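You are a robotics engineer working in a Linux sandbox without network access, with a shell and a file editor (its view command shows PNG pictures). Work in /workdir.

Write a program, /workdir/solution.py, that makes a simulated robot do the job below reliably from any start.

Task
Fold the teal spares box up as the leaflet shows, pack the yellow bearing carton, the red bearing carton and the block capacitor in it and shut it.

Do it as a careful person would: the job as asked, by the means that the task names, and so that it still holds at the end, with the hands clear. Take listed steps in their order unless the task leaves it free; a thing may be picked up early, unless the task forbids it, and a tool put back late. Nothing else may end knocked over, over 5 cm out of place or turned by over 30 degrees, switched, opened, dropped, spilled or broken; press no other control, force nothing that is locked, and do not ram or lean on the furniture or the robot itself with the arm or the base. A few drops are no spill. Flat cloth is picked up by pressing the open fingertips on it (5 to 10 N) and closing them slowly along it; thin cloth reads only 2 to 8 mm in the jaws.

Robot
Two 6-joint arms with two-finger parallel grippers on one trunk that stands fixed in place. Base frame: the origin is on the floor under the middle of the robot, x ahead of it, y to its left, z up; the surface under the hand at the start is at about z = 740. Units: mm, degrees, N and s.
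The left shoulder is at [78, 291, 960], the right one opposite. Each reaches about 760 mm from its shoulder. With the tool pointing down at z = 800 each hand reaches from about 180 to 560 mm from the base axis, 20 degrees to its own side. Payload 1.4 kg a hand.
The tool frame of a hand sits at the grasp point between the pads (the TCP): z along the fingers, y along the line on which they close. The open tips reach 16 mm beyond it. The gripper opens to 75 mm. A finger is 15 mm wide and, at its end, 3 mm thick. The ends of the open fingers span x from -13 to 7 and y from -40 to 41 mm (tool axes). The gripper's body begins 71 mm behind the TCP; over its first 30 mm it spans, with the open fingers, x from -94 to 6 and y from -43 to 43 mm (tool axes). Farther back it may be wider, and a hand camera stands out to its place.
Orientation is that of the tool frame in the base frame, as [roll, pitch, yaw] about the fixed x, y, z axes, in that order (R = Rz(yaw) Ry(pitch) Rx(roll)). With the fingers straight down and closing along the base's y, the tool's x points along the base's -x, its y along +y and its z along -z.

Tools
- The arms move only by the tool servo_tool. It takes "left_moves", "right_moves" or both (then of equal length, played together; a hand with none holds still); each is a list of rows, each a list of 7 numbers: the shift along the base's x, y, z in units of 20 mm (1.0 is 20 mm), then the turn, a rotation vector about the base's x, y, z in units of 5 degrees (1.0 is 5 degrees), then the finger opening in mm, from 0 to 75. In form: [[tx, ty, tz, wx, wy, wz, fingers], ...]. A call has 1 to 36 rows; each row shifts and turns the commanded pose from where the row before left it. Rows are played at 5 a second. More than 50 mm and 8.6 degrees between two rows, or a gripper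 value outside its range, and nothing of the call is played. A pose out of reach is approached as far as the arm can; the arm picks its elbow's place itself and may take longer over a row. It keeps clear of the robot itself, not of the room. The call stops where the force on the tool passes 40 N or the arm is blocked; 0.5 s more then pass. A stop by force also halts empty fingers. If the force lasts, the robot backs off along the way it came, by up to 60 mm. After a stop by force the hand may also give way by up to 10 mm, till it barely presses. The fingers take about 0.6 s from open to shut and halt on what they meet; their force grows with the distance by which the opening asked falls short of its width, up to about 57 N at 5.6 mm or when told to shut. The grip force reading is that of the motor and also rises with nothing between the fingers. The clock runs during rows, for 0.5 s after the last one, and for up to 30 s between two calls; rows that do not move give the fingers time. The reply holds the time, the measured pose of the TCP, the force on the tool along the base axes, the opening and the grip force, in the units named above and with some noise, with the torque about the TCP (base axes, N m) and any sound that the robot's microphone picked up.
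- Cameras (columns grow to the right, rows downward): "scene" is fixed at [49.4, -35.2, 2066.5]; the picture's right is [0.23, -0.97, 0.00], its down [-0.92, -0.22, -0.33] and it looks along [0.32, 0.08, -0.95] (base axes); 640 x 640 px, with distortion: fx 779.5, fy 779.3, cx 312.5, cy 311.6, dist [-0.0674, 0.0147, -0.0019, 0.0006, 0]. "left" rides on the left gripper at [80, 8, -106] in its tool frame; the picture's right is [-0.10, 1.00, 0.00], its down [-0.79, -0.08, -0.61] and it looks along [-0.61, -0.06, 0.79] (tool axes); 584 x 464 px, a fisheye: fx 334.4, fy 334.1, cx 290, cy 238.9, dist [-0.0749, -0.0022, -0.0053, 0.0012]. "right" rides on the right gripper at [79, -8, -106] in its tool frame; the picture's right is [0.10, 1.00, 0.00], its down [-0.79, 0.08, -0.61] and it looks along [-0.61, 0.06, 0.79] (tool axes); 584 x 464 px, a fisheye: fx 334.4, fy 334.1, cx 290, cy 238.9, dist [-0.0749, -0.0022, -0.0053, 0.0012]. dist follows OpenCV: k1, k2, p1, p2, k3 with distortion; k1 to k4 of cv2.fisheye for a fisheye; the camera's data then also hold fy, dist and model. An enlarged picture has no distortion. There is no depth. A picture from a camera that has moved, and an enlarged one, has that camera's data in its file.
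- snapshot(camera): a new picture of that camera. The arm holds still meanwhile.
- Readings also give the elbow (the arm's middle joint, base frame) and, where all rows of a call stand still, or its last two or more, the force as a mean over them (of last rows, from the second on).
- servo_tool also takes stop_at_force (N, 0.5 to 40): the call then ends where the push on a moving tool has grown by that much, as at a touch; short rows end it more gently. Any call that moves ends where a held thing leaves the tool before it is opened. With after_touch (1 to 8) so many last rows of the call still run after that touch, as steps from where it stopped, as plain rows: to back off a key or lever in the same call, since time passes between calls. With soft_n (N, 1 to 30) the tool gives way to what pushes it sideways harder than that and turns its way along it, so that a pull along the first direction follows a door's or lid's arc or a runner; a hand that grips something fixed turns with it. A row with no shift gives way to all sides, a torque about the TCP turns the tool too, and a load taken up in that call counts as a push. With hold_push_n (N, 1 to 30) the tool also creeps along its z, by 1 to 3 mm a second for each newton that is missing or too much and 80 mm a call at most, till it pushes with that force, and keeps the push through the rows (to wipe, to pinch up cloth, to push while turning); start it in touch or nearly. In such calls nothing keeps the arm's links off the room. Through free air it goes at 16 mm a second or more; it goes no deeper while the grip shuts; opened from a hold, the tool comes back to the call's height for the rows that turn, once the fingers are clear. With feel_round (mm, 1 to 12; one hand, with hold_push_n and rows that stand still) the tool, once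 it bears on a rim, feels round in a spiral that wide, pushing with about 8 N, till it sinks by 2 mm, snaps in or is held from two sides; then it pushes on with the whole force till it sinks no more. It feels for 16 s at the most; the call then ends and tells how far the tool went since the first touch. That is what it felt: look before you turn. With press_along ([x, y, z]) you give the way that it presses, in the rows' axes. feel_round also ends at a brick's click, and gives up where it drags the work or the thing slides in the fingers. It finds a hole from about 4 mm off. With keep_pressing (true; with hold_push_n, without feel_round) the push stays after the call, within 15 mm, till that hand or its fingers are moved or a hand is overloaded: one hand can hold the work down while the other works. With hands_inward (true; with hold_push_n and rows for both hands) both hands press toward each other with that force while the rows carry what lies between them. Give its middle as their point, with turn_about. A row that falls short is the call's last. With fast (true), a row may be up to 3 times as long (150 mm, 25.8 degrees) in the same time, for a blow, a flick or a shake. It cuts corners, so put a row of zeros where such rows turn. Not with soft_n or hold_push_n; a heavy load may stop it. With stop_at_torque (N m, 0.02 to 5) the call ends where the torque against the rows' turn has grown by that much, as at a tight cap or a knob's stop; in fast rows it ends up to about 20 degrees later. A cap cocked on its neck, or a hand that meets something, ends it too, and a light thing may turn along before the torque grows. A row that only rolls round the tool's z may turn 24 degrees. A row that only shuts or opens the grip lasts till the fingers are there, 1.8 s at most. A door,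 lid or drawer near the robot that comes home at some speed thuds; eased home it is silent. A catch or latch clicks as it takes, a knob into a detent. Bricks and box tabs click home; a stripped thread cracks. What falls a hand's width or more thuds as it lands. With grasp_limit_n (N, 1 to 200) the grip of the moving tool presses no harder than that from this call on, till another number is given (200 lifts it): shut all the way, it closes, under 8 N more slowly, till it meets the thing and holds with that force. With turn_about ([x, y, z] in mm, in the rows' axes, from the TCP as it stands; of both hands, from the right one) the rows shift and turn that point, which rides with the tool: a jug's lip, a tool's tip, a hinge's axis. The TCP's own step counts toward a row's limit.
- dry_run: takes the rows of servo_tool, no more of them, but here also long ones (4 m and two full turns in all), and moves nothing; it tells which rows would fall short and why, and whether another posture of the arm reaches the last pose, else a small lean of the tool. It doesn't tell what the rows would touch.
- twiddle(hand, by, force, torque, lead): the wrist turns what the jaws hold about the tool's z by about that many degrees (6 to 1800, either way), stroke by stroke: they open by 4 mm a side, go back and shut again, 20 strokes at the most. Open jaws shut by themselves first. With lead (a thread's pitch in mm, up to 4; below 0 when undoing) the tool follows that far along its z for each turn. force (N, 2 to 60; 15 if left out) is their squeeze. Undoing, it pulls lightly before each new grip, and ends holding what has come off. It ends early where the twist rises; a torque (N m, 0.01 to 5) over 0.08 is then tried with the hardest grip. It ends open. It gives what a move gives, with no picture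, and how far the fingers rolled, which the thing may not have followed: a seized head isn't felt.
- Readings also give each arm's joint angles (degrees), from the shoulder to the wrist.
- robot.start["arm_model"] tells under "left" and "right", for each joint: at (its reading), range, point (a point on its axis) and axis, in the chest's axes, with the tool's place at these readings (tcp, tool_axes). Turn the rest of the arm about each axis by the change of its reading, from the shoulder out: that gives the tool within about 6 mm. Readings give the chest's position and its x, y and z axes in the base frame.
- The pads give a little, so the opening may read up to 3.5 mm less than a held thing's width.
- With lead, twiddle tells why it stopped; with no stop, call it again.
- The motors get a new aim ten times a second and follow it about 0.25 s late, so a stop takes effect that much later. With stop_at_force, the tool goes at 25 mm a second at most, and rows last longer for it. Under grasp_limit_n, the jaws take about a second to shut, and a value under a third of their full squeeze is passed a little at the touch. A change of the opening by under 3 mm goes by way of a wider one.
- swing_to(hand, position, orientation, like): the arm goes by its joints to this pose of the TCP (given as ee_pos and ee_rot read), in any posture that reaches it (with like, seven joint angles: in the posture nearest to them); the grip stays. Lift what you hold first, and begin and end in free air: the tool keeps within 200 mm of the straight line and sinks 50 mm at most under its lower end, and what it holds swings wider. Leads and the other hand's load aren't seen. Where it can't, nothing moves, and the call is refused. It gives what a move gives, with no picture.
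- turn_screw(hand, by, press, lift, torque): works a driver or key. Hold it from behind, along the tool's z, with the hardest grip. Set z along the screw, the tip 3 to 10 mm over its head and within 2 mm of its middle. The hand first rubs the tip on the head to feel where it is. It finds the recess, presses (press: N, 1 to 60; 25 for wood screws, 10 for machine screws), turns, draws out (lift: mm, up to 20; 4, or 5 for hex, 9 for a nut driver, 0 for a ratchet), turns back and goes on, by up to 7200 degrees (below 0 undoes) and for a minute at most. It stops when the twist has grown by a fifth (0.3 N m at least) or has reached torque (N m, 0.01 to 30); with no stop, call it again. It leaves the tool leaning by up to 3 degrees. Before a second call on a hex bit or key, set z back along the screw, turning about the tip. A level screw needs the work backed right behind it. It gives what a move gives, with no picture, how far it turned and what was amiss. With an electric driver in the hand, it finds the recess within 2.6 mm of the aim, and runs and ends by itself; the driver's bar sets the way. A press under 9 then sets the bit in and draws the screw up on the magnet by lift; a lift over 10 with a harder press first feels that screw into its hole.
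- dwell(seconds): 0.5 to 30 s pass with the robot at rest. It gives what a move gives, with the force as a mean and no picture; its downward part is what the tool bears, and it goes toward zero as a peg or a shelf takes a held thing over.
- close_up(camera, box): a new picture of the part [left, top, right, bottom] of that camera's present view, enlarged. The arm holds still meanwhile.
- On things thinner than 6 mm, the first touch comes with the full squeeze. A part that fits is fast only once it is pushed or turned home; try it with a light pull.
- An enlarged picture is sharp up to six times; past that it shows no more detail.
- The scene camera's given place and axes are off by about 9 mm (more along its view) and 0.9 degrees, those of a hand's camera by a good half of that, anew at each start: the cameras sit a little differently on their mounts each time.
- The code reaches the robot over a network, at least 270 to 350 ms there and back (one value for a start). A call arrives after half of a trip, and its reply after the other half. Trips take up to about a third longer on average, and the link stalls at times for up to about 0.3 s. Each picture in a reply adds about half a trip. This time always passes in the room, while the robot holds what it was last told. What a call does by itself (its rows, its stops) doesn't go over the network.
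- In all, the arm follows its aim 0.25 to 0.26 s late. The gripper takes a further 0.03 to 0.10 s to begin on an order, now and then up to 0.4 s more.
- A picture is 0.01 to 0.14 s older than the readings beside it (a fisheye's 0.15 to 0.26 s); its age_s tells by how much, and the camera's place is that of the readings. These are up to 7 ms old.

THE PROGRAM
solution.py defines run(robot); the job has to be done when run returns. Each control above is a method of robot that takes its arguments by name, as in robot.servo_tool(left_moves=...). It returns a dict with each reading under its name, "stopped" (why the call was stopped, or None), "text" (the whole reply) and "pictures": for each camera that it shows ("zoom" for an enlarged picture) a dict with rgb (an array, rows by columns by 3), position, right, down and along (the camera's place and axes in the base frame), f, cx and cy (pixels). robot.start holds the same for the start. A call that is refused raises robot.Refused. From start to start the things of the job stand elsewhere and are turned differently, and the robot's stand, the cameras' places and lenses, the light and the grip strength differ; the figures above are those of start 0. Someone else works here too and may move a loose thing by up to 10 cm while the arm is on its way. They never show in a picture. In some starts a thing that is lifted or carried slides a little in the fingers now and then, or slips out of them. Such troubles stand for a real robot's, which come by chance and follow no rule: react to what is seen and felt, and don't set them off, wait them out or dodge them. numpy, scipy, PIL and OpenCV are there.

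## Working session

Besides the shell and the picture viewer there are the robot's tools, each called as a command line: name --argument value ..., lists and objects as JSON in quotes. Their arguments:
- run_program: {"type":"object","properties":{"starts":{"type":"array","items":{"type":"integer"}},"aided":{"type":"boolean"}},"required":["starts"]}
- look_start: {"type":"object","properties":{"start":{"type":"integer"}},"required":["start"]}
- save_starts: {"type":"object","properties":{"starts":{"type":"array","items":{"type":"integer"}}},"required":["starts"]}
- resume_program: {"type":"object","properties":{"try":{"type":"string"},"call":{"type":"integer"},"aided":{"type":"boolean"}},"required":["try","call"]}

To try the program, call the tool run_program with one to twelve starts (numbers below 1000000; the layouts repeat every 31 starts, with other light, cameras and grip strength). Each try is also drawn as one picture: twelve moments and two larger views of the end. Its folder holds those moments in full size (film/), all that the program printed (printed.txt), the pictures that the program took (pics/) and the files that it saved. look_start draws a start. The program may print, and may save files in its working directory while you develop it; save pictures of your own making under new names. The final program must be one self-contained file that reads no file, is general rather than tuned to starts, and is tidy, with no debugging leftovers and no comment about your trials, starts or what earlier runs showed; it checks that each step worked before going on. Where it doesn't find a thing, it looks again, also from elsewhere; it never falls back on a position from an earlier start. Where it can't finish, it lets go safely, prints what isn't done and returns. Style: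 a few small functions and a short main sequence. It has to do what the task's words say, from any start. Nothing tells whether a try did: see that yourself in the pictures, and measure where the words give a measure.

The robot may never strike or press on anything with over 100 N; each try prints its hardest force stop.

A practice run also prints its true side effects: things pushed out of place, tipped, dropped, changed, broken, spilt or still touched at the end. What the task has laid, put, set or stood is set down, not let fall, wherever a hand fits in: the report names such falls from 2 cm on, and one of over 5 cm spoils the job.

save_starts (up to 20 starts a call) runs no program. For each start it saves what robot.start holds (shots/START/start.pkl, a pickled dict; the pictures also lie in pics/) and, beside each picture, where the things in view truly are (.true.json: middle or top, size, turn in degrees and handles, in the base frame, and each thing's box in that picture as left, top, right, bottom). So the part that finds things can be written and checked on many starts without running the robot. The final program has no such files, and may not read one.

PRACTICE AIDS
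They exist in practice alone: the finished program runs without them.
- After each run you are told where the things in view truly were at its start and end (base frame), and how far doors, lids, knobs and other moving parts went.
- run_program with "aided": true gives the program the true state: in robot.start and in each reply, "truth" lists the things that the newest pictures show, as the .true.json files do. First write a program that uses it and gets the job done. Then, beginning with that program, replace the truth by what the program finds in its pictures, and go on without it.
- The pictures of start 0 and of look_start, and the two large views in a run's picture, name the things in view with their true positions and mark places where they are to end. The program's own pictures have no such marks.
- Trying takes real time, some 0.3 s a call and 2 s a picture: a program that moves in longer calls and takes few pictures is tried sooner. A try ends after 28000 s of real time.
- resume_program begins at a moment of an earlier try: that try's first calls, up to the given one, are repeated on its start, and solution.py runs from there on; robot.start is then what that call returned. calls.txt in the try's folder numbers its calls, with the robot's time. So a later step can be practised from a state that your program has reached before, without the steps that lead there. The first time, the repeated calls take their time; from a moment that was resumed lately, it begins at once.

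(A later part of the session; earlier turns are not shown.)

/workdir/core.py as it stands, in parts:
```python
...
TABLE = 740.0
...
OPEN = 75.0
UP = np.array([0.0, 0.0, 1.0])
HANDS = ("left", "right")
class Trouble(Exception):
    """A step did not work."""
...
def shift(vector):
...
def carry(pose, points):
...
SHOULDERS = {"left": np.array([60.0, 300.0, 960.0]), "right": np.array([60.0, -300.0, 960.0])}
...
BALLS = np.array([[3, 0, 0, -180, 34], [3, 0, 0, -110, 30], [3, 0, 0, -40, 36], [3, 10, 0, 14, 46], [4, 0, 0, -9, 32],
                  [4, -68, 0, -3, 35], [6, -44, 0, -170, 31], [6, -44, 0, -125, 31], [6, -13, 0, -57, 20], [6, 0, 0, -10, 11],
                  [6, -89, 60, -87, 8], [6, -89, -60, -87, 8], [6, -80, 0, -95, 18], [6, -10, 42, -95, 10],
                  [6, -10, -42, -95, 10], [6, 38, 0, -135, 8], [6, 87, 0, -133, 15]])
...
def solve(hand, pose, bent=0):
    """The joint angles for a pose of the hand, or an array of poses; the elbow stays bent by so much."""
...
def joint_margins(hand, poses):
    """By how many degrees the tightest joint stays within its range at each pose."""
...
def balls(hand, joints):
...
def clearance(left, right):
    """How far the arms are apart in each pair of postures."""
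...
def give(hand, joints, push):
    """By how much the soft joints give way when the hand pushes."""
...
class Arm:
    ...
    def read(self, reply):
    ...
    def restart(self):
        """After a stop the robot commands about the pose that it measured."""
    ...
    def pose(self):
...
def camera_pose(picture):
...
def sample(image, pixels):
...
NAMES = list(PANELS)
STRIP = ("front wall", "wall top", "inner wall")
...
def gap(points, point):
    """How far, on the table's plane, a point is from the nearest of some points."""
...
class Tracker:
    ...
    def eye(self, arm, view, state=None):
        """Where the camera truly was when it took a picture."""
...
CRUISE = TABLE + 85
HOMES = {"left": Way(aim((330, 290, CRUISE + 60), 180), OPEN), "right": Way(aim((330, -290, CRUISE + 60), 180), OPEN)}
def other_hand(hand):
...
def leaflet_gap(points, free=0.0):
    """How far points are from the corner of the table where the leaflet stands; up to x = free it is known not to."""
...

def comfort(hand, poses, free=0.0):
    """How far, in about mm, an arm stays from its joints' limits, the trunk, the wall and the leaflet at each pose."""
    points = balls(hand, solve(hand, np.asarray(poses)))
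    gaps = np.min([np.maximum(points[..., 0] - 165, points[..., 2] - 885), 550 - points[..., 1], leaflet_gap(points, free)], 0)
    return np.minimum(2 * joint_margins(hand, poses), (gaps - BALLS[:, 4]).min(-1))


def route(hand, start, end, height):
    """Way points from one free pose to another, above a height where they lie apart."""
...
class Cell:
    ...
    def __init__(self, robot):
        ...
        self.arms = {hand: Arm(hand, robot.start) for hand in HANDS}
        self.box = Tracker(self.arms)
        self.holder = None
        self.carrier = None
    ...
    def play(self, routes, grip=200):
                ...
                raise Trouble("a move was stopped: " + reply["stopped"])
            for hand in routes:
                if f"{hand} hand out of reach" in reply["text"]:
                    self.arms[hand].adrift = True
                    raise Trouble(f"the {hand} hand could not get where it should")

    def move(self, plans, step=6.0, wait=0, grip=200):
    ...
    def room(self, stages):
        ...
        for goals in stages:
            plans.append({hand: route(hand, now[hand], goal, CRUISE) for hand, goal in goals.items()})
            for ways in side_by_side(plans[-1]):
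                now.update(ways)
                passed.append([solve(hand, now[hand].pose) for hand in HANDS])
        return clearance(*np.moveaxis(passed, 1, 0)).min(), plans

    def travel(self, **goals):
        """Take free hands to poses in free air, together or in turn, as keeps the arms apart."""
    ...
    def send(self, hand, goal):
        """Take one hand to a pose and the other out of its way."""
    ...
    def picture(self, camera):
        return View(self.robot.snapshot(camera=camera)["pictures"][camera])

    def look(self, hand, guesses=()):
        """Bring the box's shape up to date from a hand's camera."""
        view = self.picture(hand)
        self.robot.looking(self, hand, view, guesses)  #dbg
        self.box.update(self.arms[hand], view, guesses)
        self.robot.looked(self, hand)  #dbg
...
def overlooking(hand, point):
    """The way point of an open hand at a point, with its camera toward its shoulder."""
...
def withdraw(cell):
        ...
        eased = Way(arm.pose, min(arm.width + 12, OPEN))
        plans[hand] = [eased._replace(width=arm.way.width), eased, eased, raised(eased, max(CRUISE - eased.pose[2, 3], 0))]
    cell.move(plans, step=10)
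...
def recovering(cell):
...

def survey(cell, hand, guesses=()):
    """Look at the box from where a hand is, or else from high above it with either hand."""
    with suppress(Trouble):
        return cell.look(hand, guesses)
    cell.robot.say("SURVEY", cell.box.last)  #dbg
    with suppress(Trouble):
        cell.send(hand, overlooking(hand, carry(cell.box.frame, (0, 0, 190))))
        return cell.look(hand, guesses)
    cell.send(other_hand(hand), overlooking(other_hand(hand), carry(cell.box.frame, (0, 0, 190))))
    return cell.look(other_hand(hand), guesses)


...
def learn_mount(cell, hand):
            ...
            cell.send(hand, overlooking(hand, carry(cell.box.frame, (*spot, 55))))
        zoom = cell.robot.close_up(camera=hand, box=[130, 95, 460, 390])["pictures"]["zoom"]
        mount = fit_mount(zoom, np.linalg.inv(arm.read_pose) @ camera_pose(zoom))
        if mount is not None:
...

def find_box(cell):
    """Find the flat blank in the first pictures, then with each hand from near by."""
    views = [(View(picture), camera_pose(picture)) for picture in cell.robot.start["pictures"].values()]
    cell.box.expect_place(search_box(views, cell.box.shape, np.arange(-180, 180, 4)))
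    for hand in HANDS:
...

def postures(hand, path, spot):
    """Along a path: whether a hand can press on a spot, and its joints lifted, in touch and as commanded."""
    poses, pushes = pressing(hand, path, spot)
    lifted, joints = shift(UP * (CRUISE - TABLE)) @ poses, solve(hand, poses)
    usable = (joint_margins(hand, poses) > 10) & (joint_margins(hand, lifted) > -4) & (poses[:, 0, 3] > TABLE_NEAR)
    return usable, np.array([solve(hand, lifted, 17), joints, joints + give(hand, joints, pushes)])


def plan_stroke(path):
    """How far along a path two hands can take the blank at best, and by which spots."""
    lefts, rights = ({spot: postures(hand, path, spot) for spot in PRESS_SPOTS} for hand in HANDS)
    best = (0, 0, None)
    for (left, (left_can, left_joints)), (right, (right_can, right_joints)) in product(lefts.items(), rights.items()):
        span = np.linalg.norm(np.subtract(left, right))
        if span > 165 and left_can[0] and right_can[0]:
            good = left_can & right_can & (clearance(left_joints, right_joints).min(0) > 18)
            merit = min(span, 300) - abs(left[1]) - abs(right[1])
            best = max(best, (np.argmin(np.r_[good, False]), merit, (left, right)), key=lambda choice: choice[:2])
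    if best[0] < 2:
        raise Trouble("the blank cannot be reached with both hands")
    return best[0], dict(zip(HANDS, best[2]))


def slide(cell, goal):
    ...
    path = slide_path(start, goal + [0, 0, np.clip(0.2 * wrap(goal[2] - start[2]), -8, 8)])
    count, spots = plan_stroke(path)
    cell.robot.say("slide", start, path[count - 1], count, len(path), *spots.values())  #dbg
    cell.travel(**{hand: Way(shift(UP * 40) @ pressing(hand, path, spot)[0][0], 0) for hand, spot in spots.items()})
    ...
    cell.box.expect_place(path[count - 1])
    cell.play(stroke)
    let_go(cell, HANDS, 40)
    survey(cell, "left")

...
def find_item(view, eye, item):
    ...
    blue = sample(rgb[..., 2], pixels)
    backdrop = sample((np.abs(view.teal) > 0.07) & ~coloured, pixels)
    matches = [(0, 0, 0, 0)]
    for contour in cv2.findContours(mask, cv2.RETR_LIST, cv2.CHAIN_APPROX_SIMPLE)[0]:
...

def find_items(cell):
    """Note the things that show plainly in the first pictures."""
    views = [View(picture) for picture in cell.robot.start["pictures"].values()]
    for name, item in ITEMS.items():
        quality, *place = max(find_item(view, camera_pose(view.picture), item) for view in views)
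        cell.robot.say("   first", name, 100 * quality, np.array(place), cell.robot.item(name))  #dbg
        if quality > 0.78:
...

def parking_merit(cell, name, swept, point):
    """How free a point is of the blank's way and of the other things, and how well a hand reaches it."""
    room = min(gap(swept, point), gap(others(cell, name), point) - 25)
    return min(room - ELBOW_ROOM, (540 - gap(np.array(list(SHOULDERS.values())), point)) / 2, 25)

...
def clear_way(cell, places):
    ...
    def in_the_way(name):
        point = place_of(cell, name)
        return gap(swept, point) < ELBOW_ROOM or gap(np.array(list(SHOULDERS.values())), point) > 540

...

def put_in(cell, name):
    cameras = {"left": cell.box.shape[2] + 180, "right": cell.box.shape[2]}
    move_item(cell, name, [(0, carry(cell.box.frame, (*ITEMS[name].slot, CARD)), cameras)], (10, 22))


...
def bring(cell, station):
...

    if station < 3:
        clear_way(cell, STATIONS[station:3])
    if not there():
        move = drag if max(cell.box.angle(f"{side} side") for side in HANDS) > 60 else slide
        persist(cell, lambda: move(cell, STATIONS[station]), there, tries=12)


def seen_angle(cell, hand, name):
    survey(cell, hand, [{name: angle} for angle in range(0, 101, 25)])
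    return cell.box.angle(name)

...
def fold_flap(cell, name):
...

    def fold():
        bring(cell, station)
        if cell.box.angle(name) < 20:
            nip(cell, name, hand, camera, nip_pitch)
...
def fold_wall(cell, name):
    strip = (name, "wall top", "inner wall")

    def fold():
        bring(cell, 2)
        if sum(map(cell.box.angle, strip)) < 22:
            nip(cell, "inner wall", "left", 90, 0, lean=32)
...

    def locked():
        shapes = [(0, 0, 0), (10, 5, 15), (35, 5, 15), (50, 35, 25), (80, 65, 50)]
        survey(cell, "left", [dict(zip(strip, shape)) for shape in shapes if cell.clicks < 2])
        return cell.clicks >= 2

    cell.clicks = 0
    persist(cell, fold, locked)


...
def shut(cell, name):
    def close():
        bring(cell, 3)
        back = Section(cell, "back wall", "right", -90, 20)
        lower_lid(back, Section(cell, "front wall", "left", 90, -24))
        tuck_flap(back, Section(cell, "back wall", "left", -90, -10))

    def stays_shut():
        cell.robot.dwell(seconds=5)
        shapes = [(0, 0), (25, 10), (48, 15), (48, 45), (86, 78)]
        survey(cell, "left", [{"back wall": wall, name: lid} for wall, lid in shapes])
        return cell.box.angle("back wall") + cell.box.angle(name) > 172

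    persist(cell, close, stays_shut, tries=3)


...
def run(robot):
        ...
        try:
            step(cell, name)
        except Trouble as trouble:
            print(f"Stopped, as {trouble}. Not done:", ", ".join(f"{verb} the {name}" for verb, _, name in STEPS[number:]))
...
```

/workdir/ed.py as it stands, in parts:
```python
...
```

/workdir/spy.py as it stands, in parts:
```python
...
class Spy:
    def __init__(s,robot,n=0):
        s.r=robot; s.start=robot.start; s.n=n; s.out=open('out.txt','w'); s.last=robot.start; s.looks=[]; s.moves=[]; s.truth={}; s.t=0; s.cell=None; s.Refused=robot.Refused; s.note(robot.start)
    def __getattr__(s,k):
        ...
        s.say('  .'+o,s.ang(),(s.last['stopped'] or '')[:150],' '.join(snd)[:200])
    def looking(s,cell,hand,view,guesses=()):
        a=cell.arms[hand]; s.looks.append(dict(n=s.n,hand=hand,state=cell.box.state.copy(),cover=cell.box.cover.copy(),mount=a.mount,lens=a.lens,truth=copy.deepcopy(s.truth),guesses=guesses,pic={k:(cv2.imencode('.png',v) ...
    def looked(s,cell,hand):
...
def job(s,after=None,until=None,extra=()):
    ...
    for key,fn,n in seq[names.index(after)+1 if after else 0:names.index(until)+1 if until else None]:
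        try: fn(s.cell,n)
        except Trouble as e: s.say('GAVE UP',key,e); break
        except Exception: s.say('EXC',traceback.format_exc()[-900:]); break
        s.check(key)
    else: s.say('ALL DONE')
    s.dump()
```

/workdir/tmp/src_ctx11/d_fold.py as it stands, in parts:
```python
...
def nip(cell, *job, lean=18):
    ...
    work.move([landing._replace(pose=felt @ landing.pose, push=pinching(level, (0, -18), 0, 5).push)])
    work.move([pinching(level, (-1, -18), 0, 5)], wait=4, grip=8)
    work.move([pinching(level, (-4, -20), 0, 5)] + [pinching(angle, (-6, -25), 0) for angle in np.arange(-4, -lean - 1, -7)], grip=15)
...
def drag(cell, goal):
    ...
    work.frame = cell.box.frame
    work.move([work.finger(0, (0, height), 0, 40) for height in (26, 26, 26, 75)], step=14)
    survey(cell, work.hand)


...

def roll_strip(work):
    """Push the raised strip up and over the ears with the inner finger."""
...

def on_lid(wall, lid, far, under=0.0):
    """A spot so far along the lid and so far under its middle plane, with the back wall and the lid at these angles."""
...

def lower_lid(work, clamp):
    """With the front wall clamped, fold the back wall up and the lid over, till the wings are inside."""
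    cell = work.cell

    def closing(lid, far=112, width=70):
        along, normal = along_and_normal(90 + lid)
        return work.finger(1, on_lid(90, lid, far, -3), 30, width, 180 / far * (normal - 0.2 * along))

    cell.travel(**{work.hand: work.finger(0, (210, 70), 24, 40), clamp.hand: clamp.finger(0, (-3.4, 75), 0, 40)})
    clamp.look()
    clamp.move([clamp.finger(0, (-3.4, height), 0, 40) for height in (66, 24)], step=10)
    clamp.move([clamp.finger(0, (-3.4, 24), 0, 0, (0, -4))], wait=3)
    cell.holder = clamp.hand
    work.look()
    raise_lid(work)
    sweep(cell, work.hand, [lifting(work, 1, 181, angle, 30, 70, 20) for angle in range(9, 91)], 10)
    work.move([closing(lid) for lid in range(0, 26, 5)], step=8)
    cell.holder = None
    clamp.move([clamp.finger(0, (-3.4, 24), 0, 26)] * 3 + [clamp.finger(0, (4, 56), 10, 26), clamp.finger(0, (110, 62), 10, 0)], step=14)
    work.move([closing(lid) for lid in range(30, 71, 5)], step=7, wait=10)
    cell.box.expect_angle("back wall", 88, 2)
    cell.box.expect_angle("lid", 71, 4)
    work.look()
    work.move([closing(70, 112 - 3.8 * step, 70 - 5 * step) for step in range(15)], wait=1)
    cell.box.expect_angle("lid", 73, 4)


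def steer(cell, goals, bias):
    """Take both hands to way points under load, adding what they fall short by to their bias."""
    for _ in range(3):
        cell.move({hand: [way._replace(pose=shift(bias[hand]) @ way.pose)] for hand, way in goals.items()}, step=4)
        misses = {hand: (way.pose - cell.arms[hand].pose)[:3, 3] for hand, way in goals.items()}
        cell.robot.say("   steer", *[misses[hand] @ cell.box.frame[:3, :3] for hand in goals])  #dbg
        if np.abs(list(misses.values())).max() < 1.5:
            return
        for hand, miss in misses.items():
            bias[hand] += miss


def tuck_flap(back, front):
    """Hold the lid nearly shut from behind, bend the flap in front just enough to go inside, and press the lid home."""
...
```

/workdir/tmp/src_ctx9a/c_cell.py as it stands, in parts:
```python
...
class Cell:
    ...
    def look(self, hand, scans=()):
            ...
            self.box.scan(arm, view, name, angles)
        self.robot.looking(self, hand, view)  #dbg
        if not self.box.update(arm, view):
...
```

View /workdir/tmp/a.png

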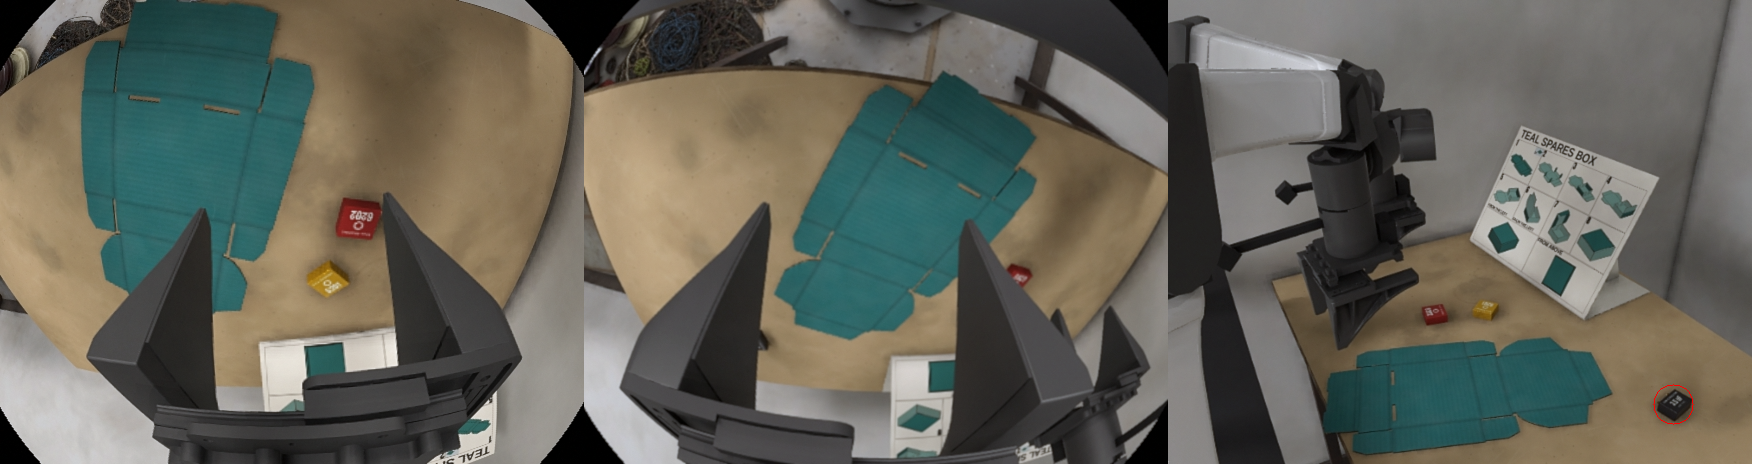

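```bash
cd /workdir
cat > tmp/e3.py <<'E'
import sys; sys.path.insert(0,'/workdir')
from ed import sub
# ---- cell
sub('c','''    gaps = np.min([np.maximum(points[..., 0] - 165, points[..., 2] - 885), 550 - points[..., 1], leaflet_gap(points, free)], 0)
    return np.minimum(2 * joint_margins(hand, poses), (gaps - BALLS[:, 4]).min(-1))
''','''    gaps = np.minimum(550 - points[..., 1], leaflet_gap(points, free)) - BALLS[:, 4]
    return np.min([2 * joint_margins(hand, poses), trunk_gap(points), gaps.min(-1)], 0)
''')
sub('c','''def comfort(hand''','''def trunk_gap(points):
    """How far the balls of an arm stay from the robot's chest and shoulders."""
    x, y, z = np.moveaxis(points, -1, 0)
    gaps = np.minimum(np.maximum(x - 165, z - 868), np.maximum(np.hypot(x - 60, np.abs(y) - 300) - 66, z - 1050))
    return (gaps - BALLS[:, 4]).min(-1)


def comfort(hand''')
sub('c','''        self.box = Tracker(self.arms)
''','''        self.gains = {camera: colour_gains(picture) for camera, picture in robot.start["pictures"].items()}
        self.box = Tracker(self.arms)
        self.cruise = dict.fromkeys(HANDS, CRUISE)
        self.shunned = set()
''')
sub('c','''            for hand in routes:
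                if f"{hand} hand out of reach" in reply["text"]:
                    self.arms[hand].adrift = True
                    raise Trouble(f"the {hand} hand could not get where it should")
''','''            if "hand out of reach" in reply["text"]:
                for arm in self.arms.values():
                    if np.linalg.norm((arm.way.pose - arm.pose)[:3, 3]) > 15:
                        arm.restart()
                    arm.adrift = True
                self.robot.say(reply["text"][reply["text"].index("hand out of reach") - 30:][:200])  #dbg
                raise Trouble("a hand could not get where it should")
''')
sub('c','''route(hand, now[hand], goal, CRUISE) for''','''route(hand, now[hand], goal, self.cruise[hand]) for''')
sub('c','''                passed.append([solve(hand, now[hand].pose) for hand in HANDS])
        return clearance(*np.moveaxis(passed, 1, 0)).min(), plans
''','''                joints = np.array([solve(hand, now[hand].pose) for hand in HANDS])
                passed += [joints, joints - [arm.offsets for arm in self.arms.values()]]
        return clearance(*np.moveaxis(passed, 1, 0)).min(), plans
''')
sub('c','''        return View(self.robot.snapshot(camera=camera)["pictures"][camera])

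    def look(self, hand, guesses=()):''','''        reply = self.robot.snapshot(camera=camera)
        self.clicks += reply["text"].count("click")
        return View(balanced(reply["pictures"][camera], self.gains[camera]))

    def first_views(self):
        return {camera: View(balanced(picture, self.gains[camera])) for camera, picture in self.robot.start["pictures"].items()}

    def look(self, hand):''')
sub('c','''looking(self, hand, view, guesses)''','''looking(self, hand, view)''')
sub('c','''self.box.update(self.arms[hand], view, guesses)''','''self.box.update(self.arms[hand], view)''')
sub('c','''max(CRUISE - eased.pose[2, 3], 0)''','''max(cell.cruise[hand] - eased.pose[2, 3], 0)''')
sub('c','''def survey(cell, hand, guesses=()):
    """Look at the box from where a hand is, or else from high above it with either hand."""
    with suppress(Trouble):
        return cell.look(hand, guesses)
    cell.robot.say("SURVEY", cell.box.last)  #dbg
    with suppress(Trouble):
        cell.send(hand, overlooking(hand, carry(cell.box.frame, (0, 0, 190))))
        return cell.look(hand, guesses)
    cell.send(other_hand(hand), overlooking(other_hand(hand), carry(cell.box.frame, (0, 0, 190))))
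    return cell.look(other_hand(hand), guesses)
''','''def look_down(cell, hand):
    cell.send(hand, overlooking(hand, carry(cell.box.frame, (-20, 0, 215))))
    cell.look(hand)


def survey(cell, hand):
    """Look at the box from where a hand is, or else from high above it with either hand."""
    with suppress(Trouble):
        return cell.look(hand)
    cell.robot.say("SURVEY", cell.box.last)  #dbg
    with suppress(Trouble):
        return look_down(cell, hand)
    return look_down(cell, other_hand(hand))
''')
sub('c','''        zoom = cell.robot.close_up(camera=hand, box=[130, 95, 460, 390])["pictures"]["zoom"]
''','''        zoom = balanced(cell.robot.close_up(camera=hand, box=[130, 95, 460, 390])["pictures"]["zoom"], cell.gains[hand])
''')
sub('c','''    views = [(View(picture), camera_pose(picture)) for picture in cell.robot.start["pictures"].values()]
''','''    views = [(view, camera_pose(view.picture)) for view in cell.first_views().values()]
''')
sub('c','''def postures(hand, path, spot):
    """Along a path: whether a hand can press on a spot, and its joints lifted, in touch and as commanded."""
    poses, pushes = pressing(hand, path, spot)
    lifted, joints = shift(UP * (CRUISE - TABLE)) @ poses, solve(hand, poses)
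    usable = (joint_margins(hand, poses) > 10) & (joint_margins(hand, lifted) > -4) & (poses[:, 0, 3] > TABLE_NEAR)
    return usable, np.array([solve(hand, lifted, 17), joints, joints + give(hand, joints, pushes)])


def plan_stroke(path):
    """How far along a path two hands can take the blank at best, and by which spots."""
    lefts, rights = ({spot: postures(hand, path, spot) for spot in PRESS_SPOTS} for hand in HANDS)
    best = (0, 0, None)
    for (left, (left_can, left_joints)), (right, (right_can, right_joints)) in product(lefts.items(), rights.items()):
        span = np.linalg.norm(np.subtract(left, right))
        if span > 165 and left_can[0] and right_can[0]:
            good = left_can & right_can & (clearance(left_joints, right_joints).min(0) > 18)
            merit = min(span, 300) - abs(left[1]) - abs(right[1])
            best = max(best, (np.argmin(np.r_[good, False]), merit, (left, right)), key=lambda choice: choice[:2])
    if best[0] < 2:
        raise Trouble("the blank cannot be reached with both hands")
    return best[0], dict(zip(HANDS, best[2]))
''','''def postures(arm, path, spot):
    """Along a path: whether a hand can press on a spot, and its commanded joints when lifted, in touch and pushing."""
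    poses, pushes = pressing(arm.name, path, spot)
    lifted, joints = shift(UP * (CRUISE - TABLE)) @ poses, solve(arm.name, poses)
    commands = np.array([solve(arm.name, lifted, 17), joints, joints + give(arm.name, joints, pushes)]) - arm.offsets
    usable = (joint_margins(arm.name, poses) > 10) & (joint_margins(arm.name, lifted) > -4) & (poses[:, 0, 3] > TABLE_NEAR)
    return usable & (trunk_gap(balls(arm.name, commands)).min(0) > 8), commands


def plan_stroke(cell, path):
    """How far along a path two hands can take the blank at best, and by which spots; those that have failed come last."""
    lefts, rights = ({spot: postures(arm, path, spot) for spot in PRESS_SPOTS} for arm in cell.arms.values())
    options = []
    for (left, (left_can, left_joints)), (right, (right_can, right_joints)) in product(lefts.items(), rights.items()):
        span = np.linalg.norm(np.subtract(left, right))
        if span > 165 and left_can[0] and right_can[0]:
            count = np.argmin(np.r_[left_can & right_can & (clearance(left_joints, right_joints).min(0) > 18), False])
            if count > 1 and clearance(left_joints[:2, None, 0], right_joints[:2, 0]).min() > 14:
                failed = len(cell.shunned & {*zip(HANDS, (left, right))})
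                options.append((-failed, count, min(span, 300) - abs(left[1]) - abs(right[1]), left, right))
    if not options:
        raise Trouble("the blank cannot be reached with both hands")
    _, count, _, *spots = max(options)
    return count, dict(zip(HANDS, spots))
''')
sub('c','''    count, spots = plan_stroke(path)
''','''    count, spots = plan_stroke(cell, path)
    cell.shunned.update(spots.items())
''')
sub('c','''    cell.play(stroke)
    let_go(cell, HANDS, 40)
    survey(cell, "left")''','''    cell.move(stroke, step=8)
    cell.shunned.clear()
    let_go(cell, HANDS, 40)''')
# ---- folding
sub('d','''wait=4, grip=8)''','''wait=6, grip=7)''')
sub('d','''for height in (26, 26, 26, 75)], step=14)
    survey(cell, work.hand)
''','''for height in (26, 26, 26, 75)], step=14)
''')
a=open('/workdir/src/d_fold.py').read()
i=a.index('def roll_strip(work):'); j=a.index('def on_lid(')
a=a[:i]+'''def raise_strip(work):
    """Push the straight strip up with the inner finger."""
    box = work.cell.box
    edge = carry(np.linalg.inv(box.frame) @ panel_poses(box.shape)[NAMES.index("inner wall")], (-173, 0, 0)) - work.hinge
    length, start = np.clip(np.linalg.norm(edge) + 2, 75, 100), np.degrees(np.arctan2(edge[2], -edge[0]))
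    ways = [lifting(work, -1, length, angle, np.interp(angle, [40, 80], [24, 20]), np.interp(angle, [45, 85], [0, 45]),
                    np.interp(angle, [4, 60, 90], [6, 14, 25])) for angle in range(4, 91) if angle > min(start, 80) - 14]
    if start < 18:
        get_under(work, -1, length + 1.5, 24, 0)
    else:
        work.move([work.finger(-1, (115, 40), 24, 0), raised(ways[0], 0)], step=10)
    sweep(work.cell, work.hand, ways, 12)


def raise_hook(work):
    """Push a strip that has curled and sprung back up again with the outer finger."""
    start = np.clip(work.cell.box.angle("front wall") - 10, 14, 60)
    ways = [lifting(work, 1, 50, angle, 20, OPEN, 12) for angle in np.arange(start, 83, 0.7)]
    work.move([work.finger(1, (66, 62), 20, OPEN), raised(ways[0], 0)], step=10)
    sweep(work.cell, work.hand, ways, 22)
    work.move([rolling(work, 95)], wait=2)


def lock_wall(work):
    """Squeeze the rolled wall till its tabs stand in their slots, and press its top down till they click home."""
    arm = work.cell.arms[work.hand]
    work.move([work.finger(-1, (-19, 20), -14, 30, (3, -5))], wait=1)
    work.move([work.finger(0, (-1, 22), -14, 0, (0, -4))], wait=6, grip=35)
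    if work.cell.robot.variant:  #dbg
        work.move([work.finger(0, (1, 22), -22, 0, (0, -9))], wait=3, grip=20)  #dbg
        work.move([work.finger(0, (-1, 22), -12, 0, (0, -6))], wait=1, grip=12)  #dbg
    else:  #dbg
      work.move([work.finger(0, (-1, 22), -14, 0, (0, -20))], wait=4, grip=12)
    here = work.finger(0, (-1, min(arm.pose[2, 3] - TABLE, 22)), -12, 0)
    work.move([here], grip=12)
    work.move([here._replace(width=36)] * 3 + [work.finger(0, (-3, 64), -6, 36)] * 2, step=16)
    top = work.finger(0, (-4.5, 51), 0, 0, (0, -5))
    press_down(work.cell, {work.hand: top})
    if (top.pose - arm.pose)[2, 3] < 6:
        work.move([top._replace(push=3 * top.push)], wait=3)
    work.move([raised(top, 0), raised(top, 30)], step=14)


def fold_front(cell, job, hold):
    """Roll the front wall over the ears and lock it, going on from whatever shape it is in."""
    work = Section(cell, *job)
    take_hold(cell, work.hand, work.finger(-1, (111, 62), 24, 0), hold, 22)
    work.look()
    curled = cell.box.angle("wall top") + cell.box.angle("inner wall") > 85
    if curled and cell.box.angle("front wall") > 78:
        work.move([work.finger(0, (-10, height), -14, 50) for height in (75, 75, 24)], step=12)
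    else:
        (raise_hook if curled else raise_strip)(work)
        sweep(cell, work.hand, [rolling(work, angle) for angle in range(95 * curled, 151)], 18)
    for name, angle in zip(STRIP, (89, 80, 100)):
        cell.box.expect_angle(name, angle, 2)
    for side in HANDS:
        cell.box.expect_angle(f"{side} side", 89, 2)
        cell.box.expect_angle(f"{side} front ear", 90, 1)
    lock_wall(work)
    let_go(cell, [cell.holder], 62)


'''+a[j:]
i=a.index('def lower_lid(work, clamp):')
a=a[:i]+'''def lower_lid(work, clamp):
    """With the front wall clamped, fold the back wall up and the lid over, till the wings are inside.

    The finger slides toward the hinge as it pushes, which keeps the free box down on the table.
    """
    cell, start = work.cell, work.cell.box.angle("back wall") + 0.7 * work.cell.box.angle("lid")

    def closing(lid, far=None, width=70):
        along, normal = along_and_normal(90 + lid)
        far = far or 118 - 0.45 * lid
        return work.finger(1, on_lid(90, lid, far, -3), 30, width, (180 - start) / far * (normal - 0.4 * along))

    cell.travel(**{work.hand: work.finger(0, (210, 70), 24, 40), clamp.hand: clamp.finger(0, (-3.4, 75), 0, 40)})
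    cell.cruise[work.hand] = TABLE + 215
    clamp.look()
    clamp.move([clamp.finger(0, (-3.4, height), 0, 40) for height in (66, 24)], step=10)
    clamp.move([clamp.finger(0, (-3.4, 24), 0, 0, (0, -4))], wait=3)
    cell.holder = clamp.hand
    work.look()
    ways = [lifting(work, 1, 181, angle, 30, 70, 20) for angle in range(9, 91) if angle > min(start, 80) - 12]
    if start < 20:
        raise_lid(work)
    else:
        work.move([work.finger(1, (215, 70), 30, 70), raised(ways[0], 0)], step=14)
    cell.box.expect_angle("back wall", 47)
    cell.box.expect_angle("lid", 38)
    sweep(cell, work.hand, ways, 10)
    work.move([closing(lid) for lid in (0, 7, 14, 21, 28, 34, 34, 26, 18)], step=10)
    cell.holder = None
    clamp.move([clamp.finger(0, (-3.4, 24), 0, 28)] * 3 + [clamp.finger(0, (2, 66), 10, 28)] * 2 + [clamp.finger(0, (110, 70), 10, 28)], step=14)
    work.move([closing(lid) for lid in np.linspace(18, AJAR, 11)], step=7, wait=5)
    cell.box.expect_angle("back wall", 87, 2)
    cell.box.expect_angle("lid", AJAR, 4)
    work.look()
    work.move([closing(AJAR - 3 * share, 88 - 30 * share, 70 - 70 * share) for share in np.linspace(0, 1, 13)], wait=1)


def steer(cell, goals, bias):
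    """Take hands to way points under load, adding what they fall short by to their bias."""
    for _ in range(3):
        cell.move({hand: [way._replace(pose=shift(bias[hand]) @ way.pose)] for hand, way in goals.items()}, step=4)
        misses = {hand: (way.pose - cell.arms[hand].pose)[:3, 3] for hand, way in goals.items()}
        cell.robot.say("   steer", *[misses[hand] @ cell.box.frame[:3, :3] for hand in goals])  #dbg
        if np.abs(list(misses.values())).max() < 1.5:
            return
        for hand, miss in misses.items():
            bias[hand] += np.clip(miss, -4, 4)


def holding_lid(work, lid, lean, width=62, force=2.8, prop=0.0):
    """The way point at which the inner finger holds the lid down, while the outer one stands behind the box."""
    way = work.finger(-1, on_lid(86, lid, 58, -2), lean, width + 2, force * along_and_normal(86 + lid)[1], opening=width)
    return way._replace(push=way.push + work.finger(1, (0, 0), lean, width, (-prop, 0)).push)


def hold_ajar(back, front, bias):
    """Hold the lid from behind, and correct the hold till the other hand sees it ajar by just so much."""
    cell = back.cell
    back.move([holding_lid(back, AJAR, 10, width) for width in (*range(0, 73, 6), 72)])
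    back.move([holding_lid(back, AJAR, 33, width) for width in (72, 72, 67, 62)], wait=1)
    front.frame, held = back.frame, AJAR
    front.move([front.finger(0, (-185, 90), -25, 0), front.finger(0, (-162, 92), -25, 0)], step=14, wait=1)
    for _ in range(4):
        steer(cell, {back.hand: holding_lid(back, held, 33)}, bias)
        front.look()
        excess = cell.box.angle("back wall") + cell.box.angle("lid") - 86 - AJAR
        if abs(excess) < 2.5:
            return held - AJAR
        held -= np.clip(excess, -5, 5)
    raise Trouble("the lid could not be held ajar")


def tuck_flap(back, front):
    """With the lid held ajar from behind, bend the flap in front just enough to go inside, and press the lid home."""
    cell, rest, bias = back.cell, back.cell.box.angle("flap"), {hand: np.zeros(3) for hand in HANDS}
    error = hold_ajar(back, front, bias)

    def tucking(lid, flap, share=1.0):
        along, normal = along_and_normal(86 + lid + flap)
        force = share * np.interp(flap, [rest - 5, 98], [0, 6.5]) * normal
        return {front.hand: front.finger(1, on_lid(86, lid, 133) + 23 * along - 1.4 * normal, -25, 6, force, opening=0),
                back.hand: holding_lid(back, lid + error, 101 - lid, prop=force[0])}

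    for flap in np.linspace(rest - 12, 82, 4):
        steer(cell, tucking(AJAR, flap), bias)
    for flap in (97, 103, 109, 115):
        steer(cell, tucking(AJAR, flap), bias)
        for lid in (AJAR + 6, 82):
            goals = tucking(lid, flap)
            cell.move({hand: [way._replace(pose=shift(bias[hand]) @ way.pose)] for hand, way in goals.items()}, step=4, wait=1)
        cell.robot.say("   high", (cell.arms[front.hand].pose - goals[front.hand].pose)[2, 3])  #dbg
        if (cell.arms[front.hand].pose - goals[front.hand].pose)[2, 3] < 7:
            break
    else:
        raise Trouble("the flap would not go inside")
    cell.move({hand: [way] for hand, way in tucking(82, 90, 0).items()}, step=3)
    front.move([front.finger(0, spot, -25, 0) for spot in ((-145, 70), (-140, 95), (-115, 85))], step=10)
    for lid, force in ((86, 0), (90, 2), (92.5, 2.5)):
        cell.move({front.hand: [front.finger(0, on_lid(86, lid, 118, -2.5), -25, 0, (0, -force))],
                   back.hand: [holding_lid(back, lid + error, 106 - lid, force=2)]}, step=4, wait=1)
    cell.box.expect_angle("back wall", 89, 2)
    cell.box.expect_angle("lid", 91, 4)
    cell.box.expect_angle("flap", 87, 1)
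    let_go(cell, [back.hand], 60)
    let_go(cell, [front.hand], 60)


def catch_lid(back, front):
    """Set the shut fingers on a lid that has stayed nearly shut."""
    lid = min(back.cell.box.angle("back wall") + back.cell.box.angle("lid") - 86, AJAR)
    back.cell.travel(**{back.hand: raised(holding_lid(back, lid, 10, 0), 60), front.hand: front.finger(0, (-185, 90), -25, 0)})
    back.look()
    back.move([raised(holding_lid(back, lid, 10, 0), 8), holding_lid(back, AJAR, 10, 0)], step=8)
'''
a=a.replace('''def on_lid(wall''','''AJAR = 68  # the lid's angle at which the flap's end is still clear above the front wall


def on_lid(wall''')
open('/workdir/src/d_fold.py','w').write(a)
# ---- items
sub('e','''    backdrop = sample((np.abs(view.teal) > 0.07) & ~coloured, pixels)
''','''    backdrop = sample((view.card | (view.teal < -0.1)) & ~coloured, pixels)
''')
sub('e','''    views = [View(picture) for picture in cell.robot.start["pictures"].values()]
    for name, item in ITEMS.items():
        quality, *place = max(find_item(view, camera_pose(view.picture), item) for view in views)
''','''    views = [(view, cell.box.eye(cell.arms[camera], view) if camera in HANDS else camera_pose(view.picture))
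             for camera, view in cell.first_views().items()]
    for name, item in ITEMS.items():
        quality, *place = max(find_item(view, eye, item) for view, eye in views)
''')
sub('e','''def parking_merit(cell''','''def spare_reach(point):
    """By how much a point lies within easy reach of an arm."""
    return 540 - gap(np.array(list(SHOULDERS.values())), point)


def parking_merit(cell''')
sub('e','''(540 - gap(np.array(list(SHOULDERS.values())), point)) / 2, 25)''','''spare_reach(point) / 2, 25)''')
sub('e','''ELBOW_ROOM or gap(np.array(list(SHOULDERS.values())), point) > 540''','''ELBOW_ROOM or spare_reach(point) < 0''')
sub('e','''def put_in(cell, name):
''','''def put_in(cell, name):
    if spare_reach(place_of(cell, name)) < 0:
        park(cell, name, swept_by([cell.box.place]))
''')
# ---- main
sub('f','''        persist(cell, lambda: move(cell, STATIONS[station]), there, tries=12)


def seen_angle(cell, hand, name):
    survey(cell, hand, [{name: angle} for angle in range(0, 101, 25)])
''','''        persist(cell, lambda: move(cell, STATIONS[station]), seen_there, tries=12)


def seen_angle(cell, hand, name):
    survey(cell, hand)
''')
sub('f','''    if station < 3:
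        clear_way''','''    def seen_there():
        survey(cell, min(HANDS, key=lambda hand: np.linalg.norm((cell.arms[hand].pose - cell.box.frame)[:3, 3])))
        return there()

    if cell.clicks < 2:
        clear_way''')
sub('f','''    find_items(cell)
    find_box(cell)
''','''    find_box(cell)
    find_items(cell)
''')
sub('f','''    strip = (name, "wall top", "inner wall")

    def fold():
        bring(cell, 2)
        if sum(map(cell.box.angle, strip)) < 22:''','''    def fold():
        bring(cell, 2)
        if sum(map(cell.box.angle, STRIP)) < 12:''')
sub('f','''    def locked():
        shapes = [(0, 0, 0), (10, 5, 15), (35, 5, 15), (50, 35, 25), (80, 65, 50)]
        survey(cell, "left", [dict(zip(strip, shape)) for shape in shapes if cell.clicks < 2])
        return cell.clicks >= 2

    cell.clicks = 0
    persist(cell, fold, locked)
''','''    def locked():
        if cell.clicks >= 2:
            cell.box.guesses.clear()
        survey(cell, "left")
        return cell.clicks >= 2

    persist(cell, fold, locked)
''')
sub('f','''        bring(cell, 3)
        back = Section(cell, "back wall", "right", -90, 20)
        lower_lid(back, Section(cell, "front wall", "left", 90, -24))
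        tuck_flap(back, Section(cell, "back wall", "left", -90, -10))

    def stays_shut():
        cell.robot.dwell(seconds=5)
        shapes = [(0, 0), (25, 10), (48, 15), (48, 45), (86, 78)]
        survey(cell, "left", [{"back wall": wall, name: lid} for wall, lid in shapes])
        return cell.box.angle("back wall") + cell.box.angle(name) > 172

    persist(cell, close, stays_shut, tries=3)
''','''        if cell.box.angle("back wall") < 20:
            bring(cell, 3)
        back, front = Section(cell, "back wall", "right", -90, 20), Section(cell, "back wall", "left", -90, -10)
        if cell.box.angle("back wall") + cell.box.angle(name) > 125:
            catch_lid(back, front)
        else:
            lower_lid(back, Section(cell, "front wall", "left", 90, -24))
        tuck_flap(back, front)

    def stays_shut():
        cell.travel(**HOMES)
        cell.robot.dwell(seconds=5)
        survey(cell, "left")
        return cell.box.angle("back wall") + cell.box.angle(name) > 173 and cell.box.angle("flap") > 72

    persist(cell, close, stays_shut)
''')
sub('f','''        try:
            step(cell, name)''','''        cell.box.guesses += likely_angles(name)
        try:
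            step(cell, name)''')
t=open('/workdir/spy.py').read()
t=t.replace("def looking(s,cell,hand,view,guesses=()):","def looking(s,cell,hand,view):").replace("guesses=guesses,","likely=list(cell.box.guesses),")
t=t.replace("        try: fn(s.cell,n)\n","        s.cell.box.guesses+=likely_angles(n)\n        try: fn(s.cell,n)\n")
t=t.replace("    else: s.say('ALL DONE')\n","    else: s.say('ALL DONE')\n    if not until:\n        with recovering(s.cell): withdraw(s.cell); s.cell.travel(**HOMES)\n")
t=t.replace("s.r=robot;","s.r=robot; s.variant=0;")
open('/workdir/spy.py','w').write(t)
E
python3 tmp/e3.py; ./build.py; cat tmp/sim1.py tmp/sim2.py; cat tmp/evl.txt | sed -E 's/fw=0\/90\(0\) wt=0\/(79|80)\(0\) iw=1[34]\/100\(14\)//' | grep -E "REJ|=" | cut -c1-170; cat tmp/evl.time; wc -l tmp/evl.txt
```

```text
"""offline: kinematic run of the first part on all layouts"""
import sys,pickle,time; sys.path.insert(0,'/workdir'); sys.path.insert(0,'/workdir/tmp')
from spy import *
import core
from lay import layout
class Fake:
    class Refused(Exception): pass
    def __init__(s,start): s.start=start; s.log=[]
    def say(s,*a): s.log.append(' '.join(f(x,0) if isinstance(x,np.ndarray) else f'{x:.0f}' if isinstance(x,float) else str(x) for x in a))
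    def __getattr__(s,k): return lambda *a,**kw: None
def make(i):
    st=pickle.load(open(f'/workdir/shots/{i}/start.pkl','rb')); r=Fake(st); c=Cell(r); b,items,_=layout(i)
    c.box.expect_place(b); c.items={k:v.astype(float) for k,v in items.items()}; c.worst=[99,99]; c.rows=0; c.trace=[]
    def play(routes,grip=200):
        cl=[];cf=[]
        for ways in side_by_side(routes):
            for h,w in ways.items():
                a=c.arms[h]; c.rows+=len(a.rows(w))/len(ways); a.joints=a.wanted+a.flex; a.width=w.width if w.width>0 or c.carrier!=h else 40; cf.append(joint_margins(h,[w.pose])[0])
            cl.append(clearance(*[solve(h,c.arms[h].command@np.linalg.inv(TCP)) for h in HANDS]))
        c.worst=[min(c.worst[0],min(cl)),min(c.worst[1],min(cf))]; c.rows+=5
        if min(cl)<12 or min(cf)<2: r.say('  !! clear',min(cl),'margin',min(cf),*[c.arms[h].way.pose[:3,3] for h in routes],*[c.arms[h].wanted for h in routes])
    c.play=play; c.look=lambda *a,**k:None; c.settle=lambda a:None
    return c
core.spot_item=lambda cell,name,hand: True
if __name__=='__main__':
  for i in eval(sys.argv[1]):
    c=make(i); t=time.time(); start=c.box.place; items=dict(c.items)
    c.travel(**HOMES); c.robot.log=[]
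    try: bring(c,0)
    except Trouble as e: c.robot.say('FAIL',e)
    print(i,start,f'worst {c.worst[0]:.0f} {c.worst[1]:.0f} {c.rows/5:.0f}s cpu {time.time()-t:.0f}'); print('\n'.join('    '+l for l in c.robot.log))
    pickle.dump((start,items,c.items),open(f'/workdir/tmp/s1_{i}.pkl','wb'))
"""offline: kinematic run of everything after station 0"""
from sim1 import *
import traceback
rng=np.random.default_rng(int(sys.argv[2]) if len(sys.argv)>2 else 0)
for i in eval(sys.argv[1]):
    c=make(i); t=time.time(); c.items=pickle.load(open(f'/workdir/tmp/s1_{i}.pkl','rb'))[2]
    c.travel(**HOMES); c.box.expect_place(STATIONS[0]+rng.uniform(-1,1,3)*[12,12,5]); c.robot.log=[]
    ff=core.fold_front
    def front(cell,*a): cell.clicks=2; ff(cell,*a)
    core.fold_front=front
    for _,fn,n in STEPS[1:]:
        c.robot.log=[]; c.worst=[99,99]
        try: fn(c,n)
        except Trouble as e: c.robot.say('FAIL',e)
        L=[re.sub(' +',' ',l) for l in c.robot.log if re.search('!!|FAIL|TROUBLE|AGAIN|^move|^drag',l)]
        if L and ('-v' in sys.argv or any(not l.startswith('drag') for l in L)): print(i,short(n),' | '.join(L)[:330])
    core.fold_front=ff
    print(i,f'{c.rows/5:.0f}s cpu {time.time()-t:.0f}')
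039_62:154l ok 149 0.3 [6] s2 d[-4 -0 0] 0.6s lbe=-5/-13(-5)
039_62:189l ok 166 0.1 [4] s1 d[-1 1 1] 0.4s rbe=0/88(0)
039_62:202r ok 126 0.0 [3] s2 d[-2 -1 1] 0.4s rs=85/76(85)
039_62:218l ok 106 0.5 [19, 102] s5 d[-1 -3 1] 1.9s rs=115/76(76)
039_62:349r ok 168 0.1 [2] s1 d[-1 3 1] 0.7s  flap=0/12(0)
039_62:386r ok 147 0.8 [8] s1 d[-0 1 0] 3.9s  flap=51/67(49)
039_62:393l ok 149 6.8 [125, 125, 131, 89, 80, 100] s10 d[-1 1 0] 25.3s flap=96/67(100)
039_62:407l ok 148 7.5 [123, 123, 132, 89, 80, 100] s4 d[-0 1 0] 20.6s flap=95/67(96)
039_62:419r ok 126 0.6 [24] s15 d[-3 1 0] 1.6s fw=0/90(0) wt=0/80(0) iw=-5/100(14) flap=95/67(96)
039_62:426l ok 146 6.6 [109, 108, 114, 89, 80, 100] s7 d[-4 2 0] 14.3s flap=95/67(95) rfe=82/90(83)
039_62:430l ok 151 6.4 [104, 104, 111, 89, 80, 100] s7 d[-4 2 0] 15.0s flap=95/67(95) lfe=81/90(87) rfe=82/90(83)
039_62:432l ok 226 4.6 [60, 60, 68, 89, 80, 100, 32] s4 d[-1 2 -0] 24.7s flap=36/67(95) lfe=82/90(87) rfe=81/90(83)
039_62:434l ok 147 6.8 [108, 109, 115, 89, 80, 100] s5 d[-3 1 0] 17.0s flap=94/67(94) lfe=82/90(81) rfe=82/90(81)
039_62:438l ok 146 6.6 [104, 104, 109, 89, 80, 100] s5 d[-3 1 0] 16.3s flap=94/67(94) lfe=82/90(81) rfe=82/90(81)
039_62:440l ok 206 4.6 [57, 57, 65, 89, 80, 100, 50] s1 d[-1 1 -0] 22.1s flap=51/67(94) lfe=81/90(81) rfe=81/90(81)
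039_62:442l ok 146 6.7 [108, 108, 113, 89, 80, 100] s5 d[-3 1 0] 15.7s flap=94/67(93) lfe=82/90(81) rfe=82/90(81)
039_62:446l ok 145 5.6 [91, 91, 97, 89, 80, 100] s5 d[-3 1 0] 14.2s flap=94/67(93) lfe=82/90(81) rfe=82/90(81)
039_62:448l ok 205 4.8 [59, 59, 66, 89, 80, 100] s4 d[-1 2 -0] 15.9s flap=88/67(93) lfe=82/90(81) rfe=81/90(81)
039_75:129l ok 146 0.0 [2] s2 d[-4 -4 -1] 0.4s lbe=-5/-13(-5)
039_75:190r ok 121 0.0 [1] s1 d[-1 -7 -1] 0.3s rfe=0/89(0)
039_75:203r ok 121 0.0 [1] s1 d[-1 -8 -2] 0.5s rs=87/78(87) rfe=0/92(0)
039_75:206l ok 91 0.9 [22, 86] s1 d[1 -8 -2] 3.8s rs=87/78(87)
039_75:216r ok 120 0.0 [1] s1 d[-0 -8 -2] 0.5s rs=89/74(89) rfe=0/92(0)
039_75:219l ok 104 0.4 [14, 86] s1 d[1 -8 -2] 2.6s rs=89/74(89)
039_75:365l ok 132 4.0 [64, 64, 72] s5 d[2 -4 -1] 4.8s flap=101/65(105)
039_75:377l ok 114 9.0 [108, 108, 115] s3 d[3 -3 -2] 11.1s flap=101/65(101)
136 tmp/evl.txt
```

```bash
cd /workdir; pkill -f evl.py; ./lk.py 039_62:386 039_62:426 039_75:377 039_75:396 039_62:218 039_85:466
```

```text
039_62 386 right ok (147, 0.8, [8]) [359 80 -83] fw=0/90 wt=0/80 iw=14/100 flap=51/67 rfe=83/90
039_62 426 left ok (146, 6.6, [109, 108, 114, 89, 80, 100]) [354 81 -83] flap=95/67 lfe=83/90 rfe=82/90
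039_75 377 left ok (114, 9.0, [108, 108, 115]) [363 84 -82] wt=90/82 iw=90/97 flap=101/65
039_75 396 left ok (153, 3.8, [55, 54, 61]) [360 84 -82] wt=90/82 iw=90/97 flap=100/65 lfe=82/90 rfe=81/90
039_62 218 left ok (106, 0.5, [19, 102]) [364 44 -81] rs=115/76
039_85 466 right ok (99, 6.3, [155, 154, 103, 68, 55]) [356 111 -83] wt=90/80 iw=90/99 bw=73/90 lid=56/70 flap=95/64
```

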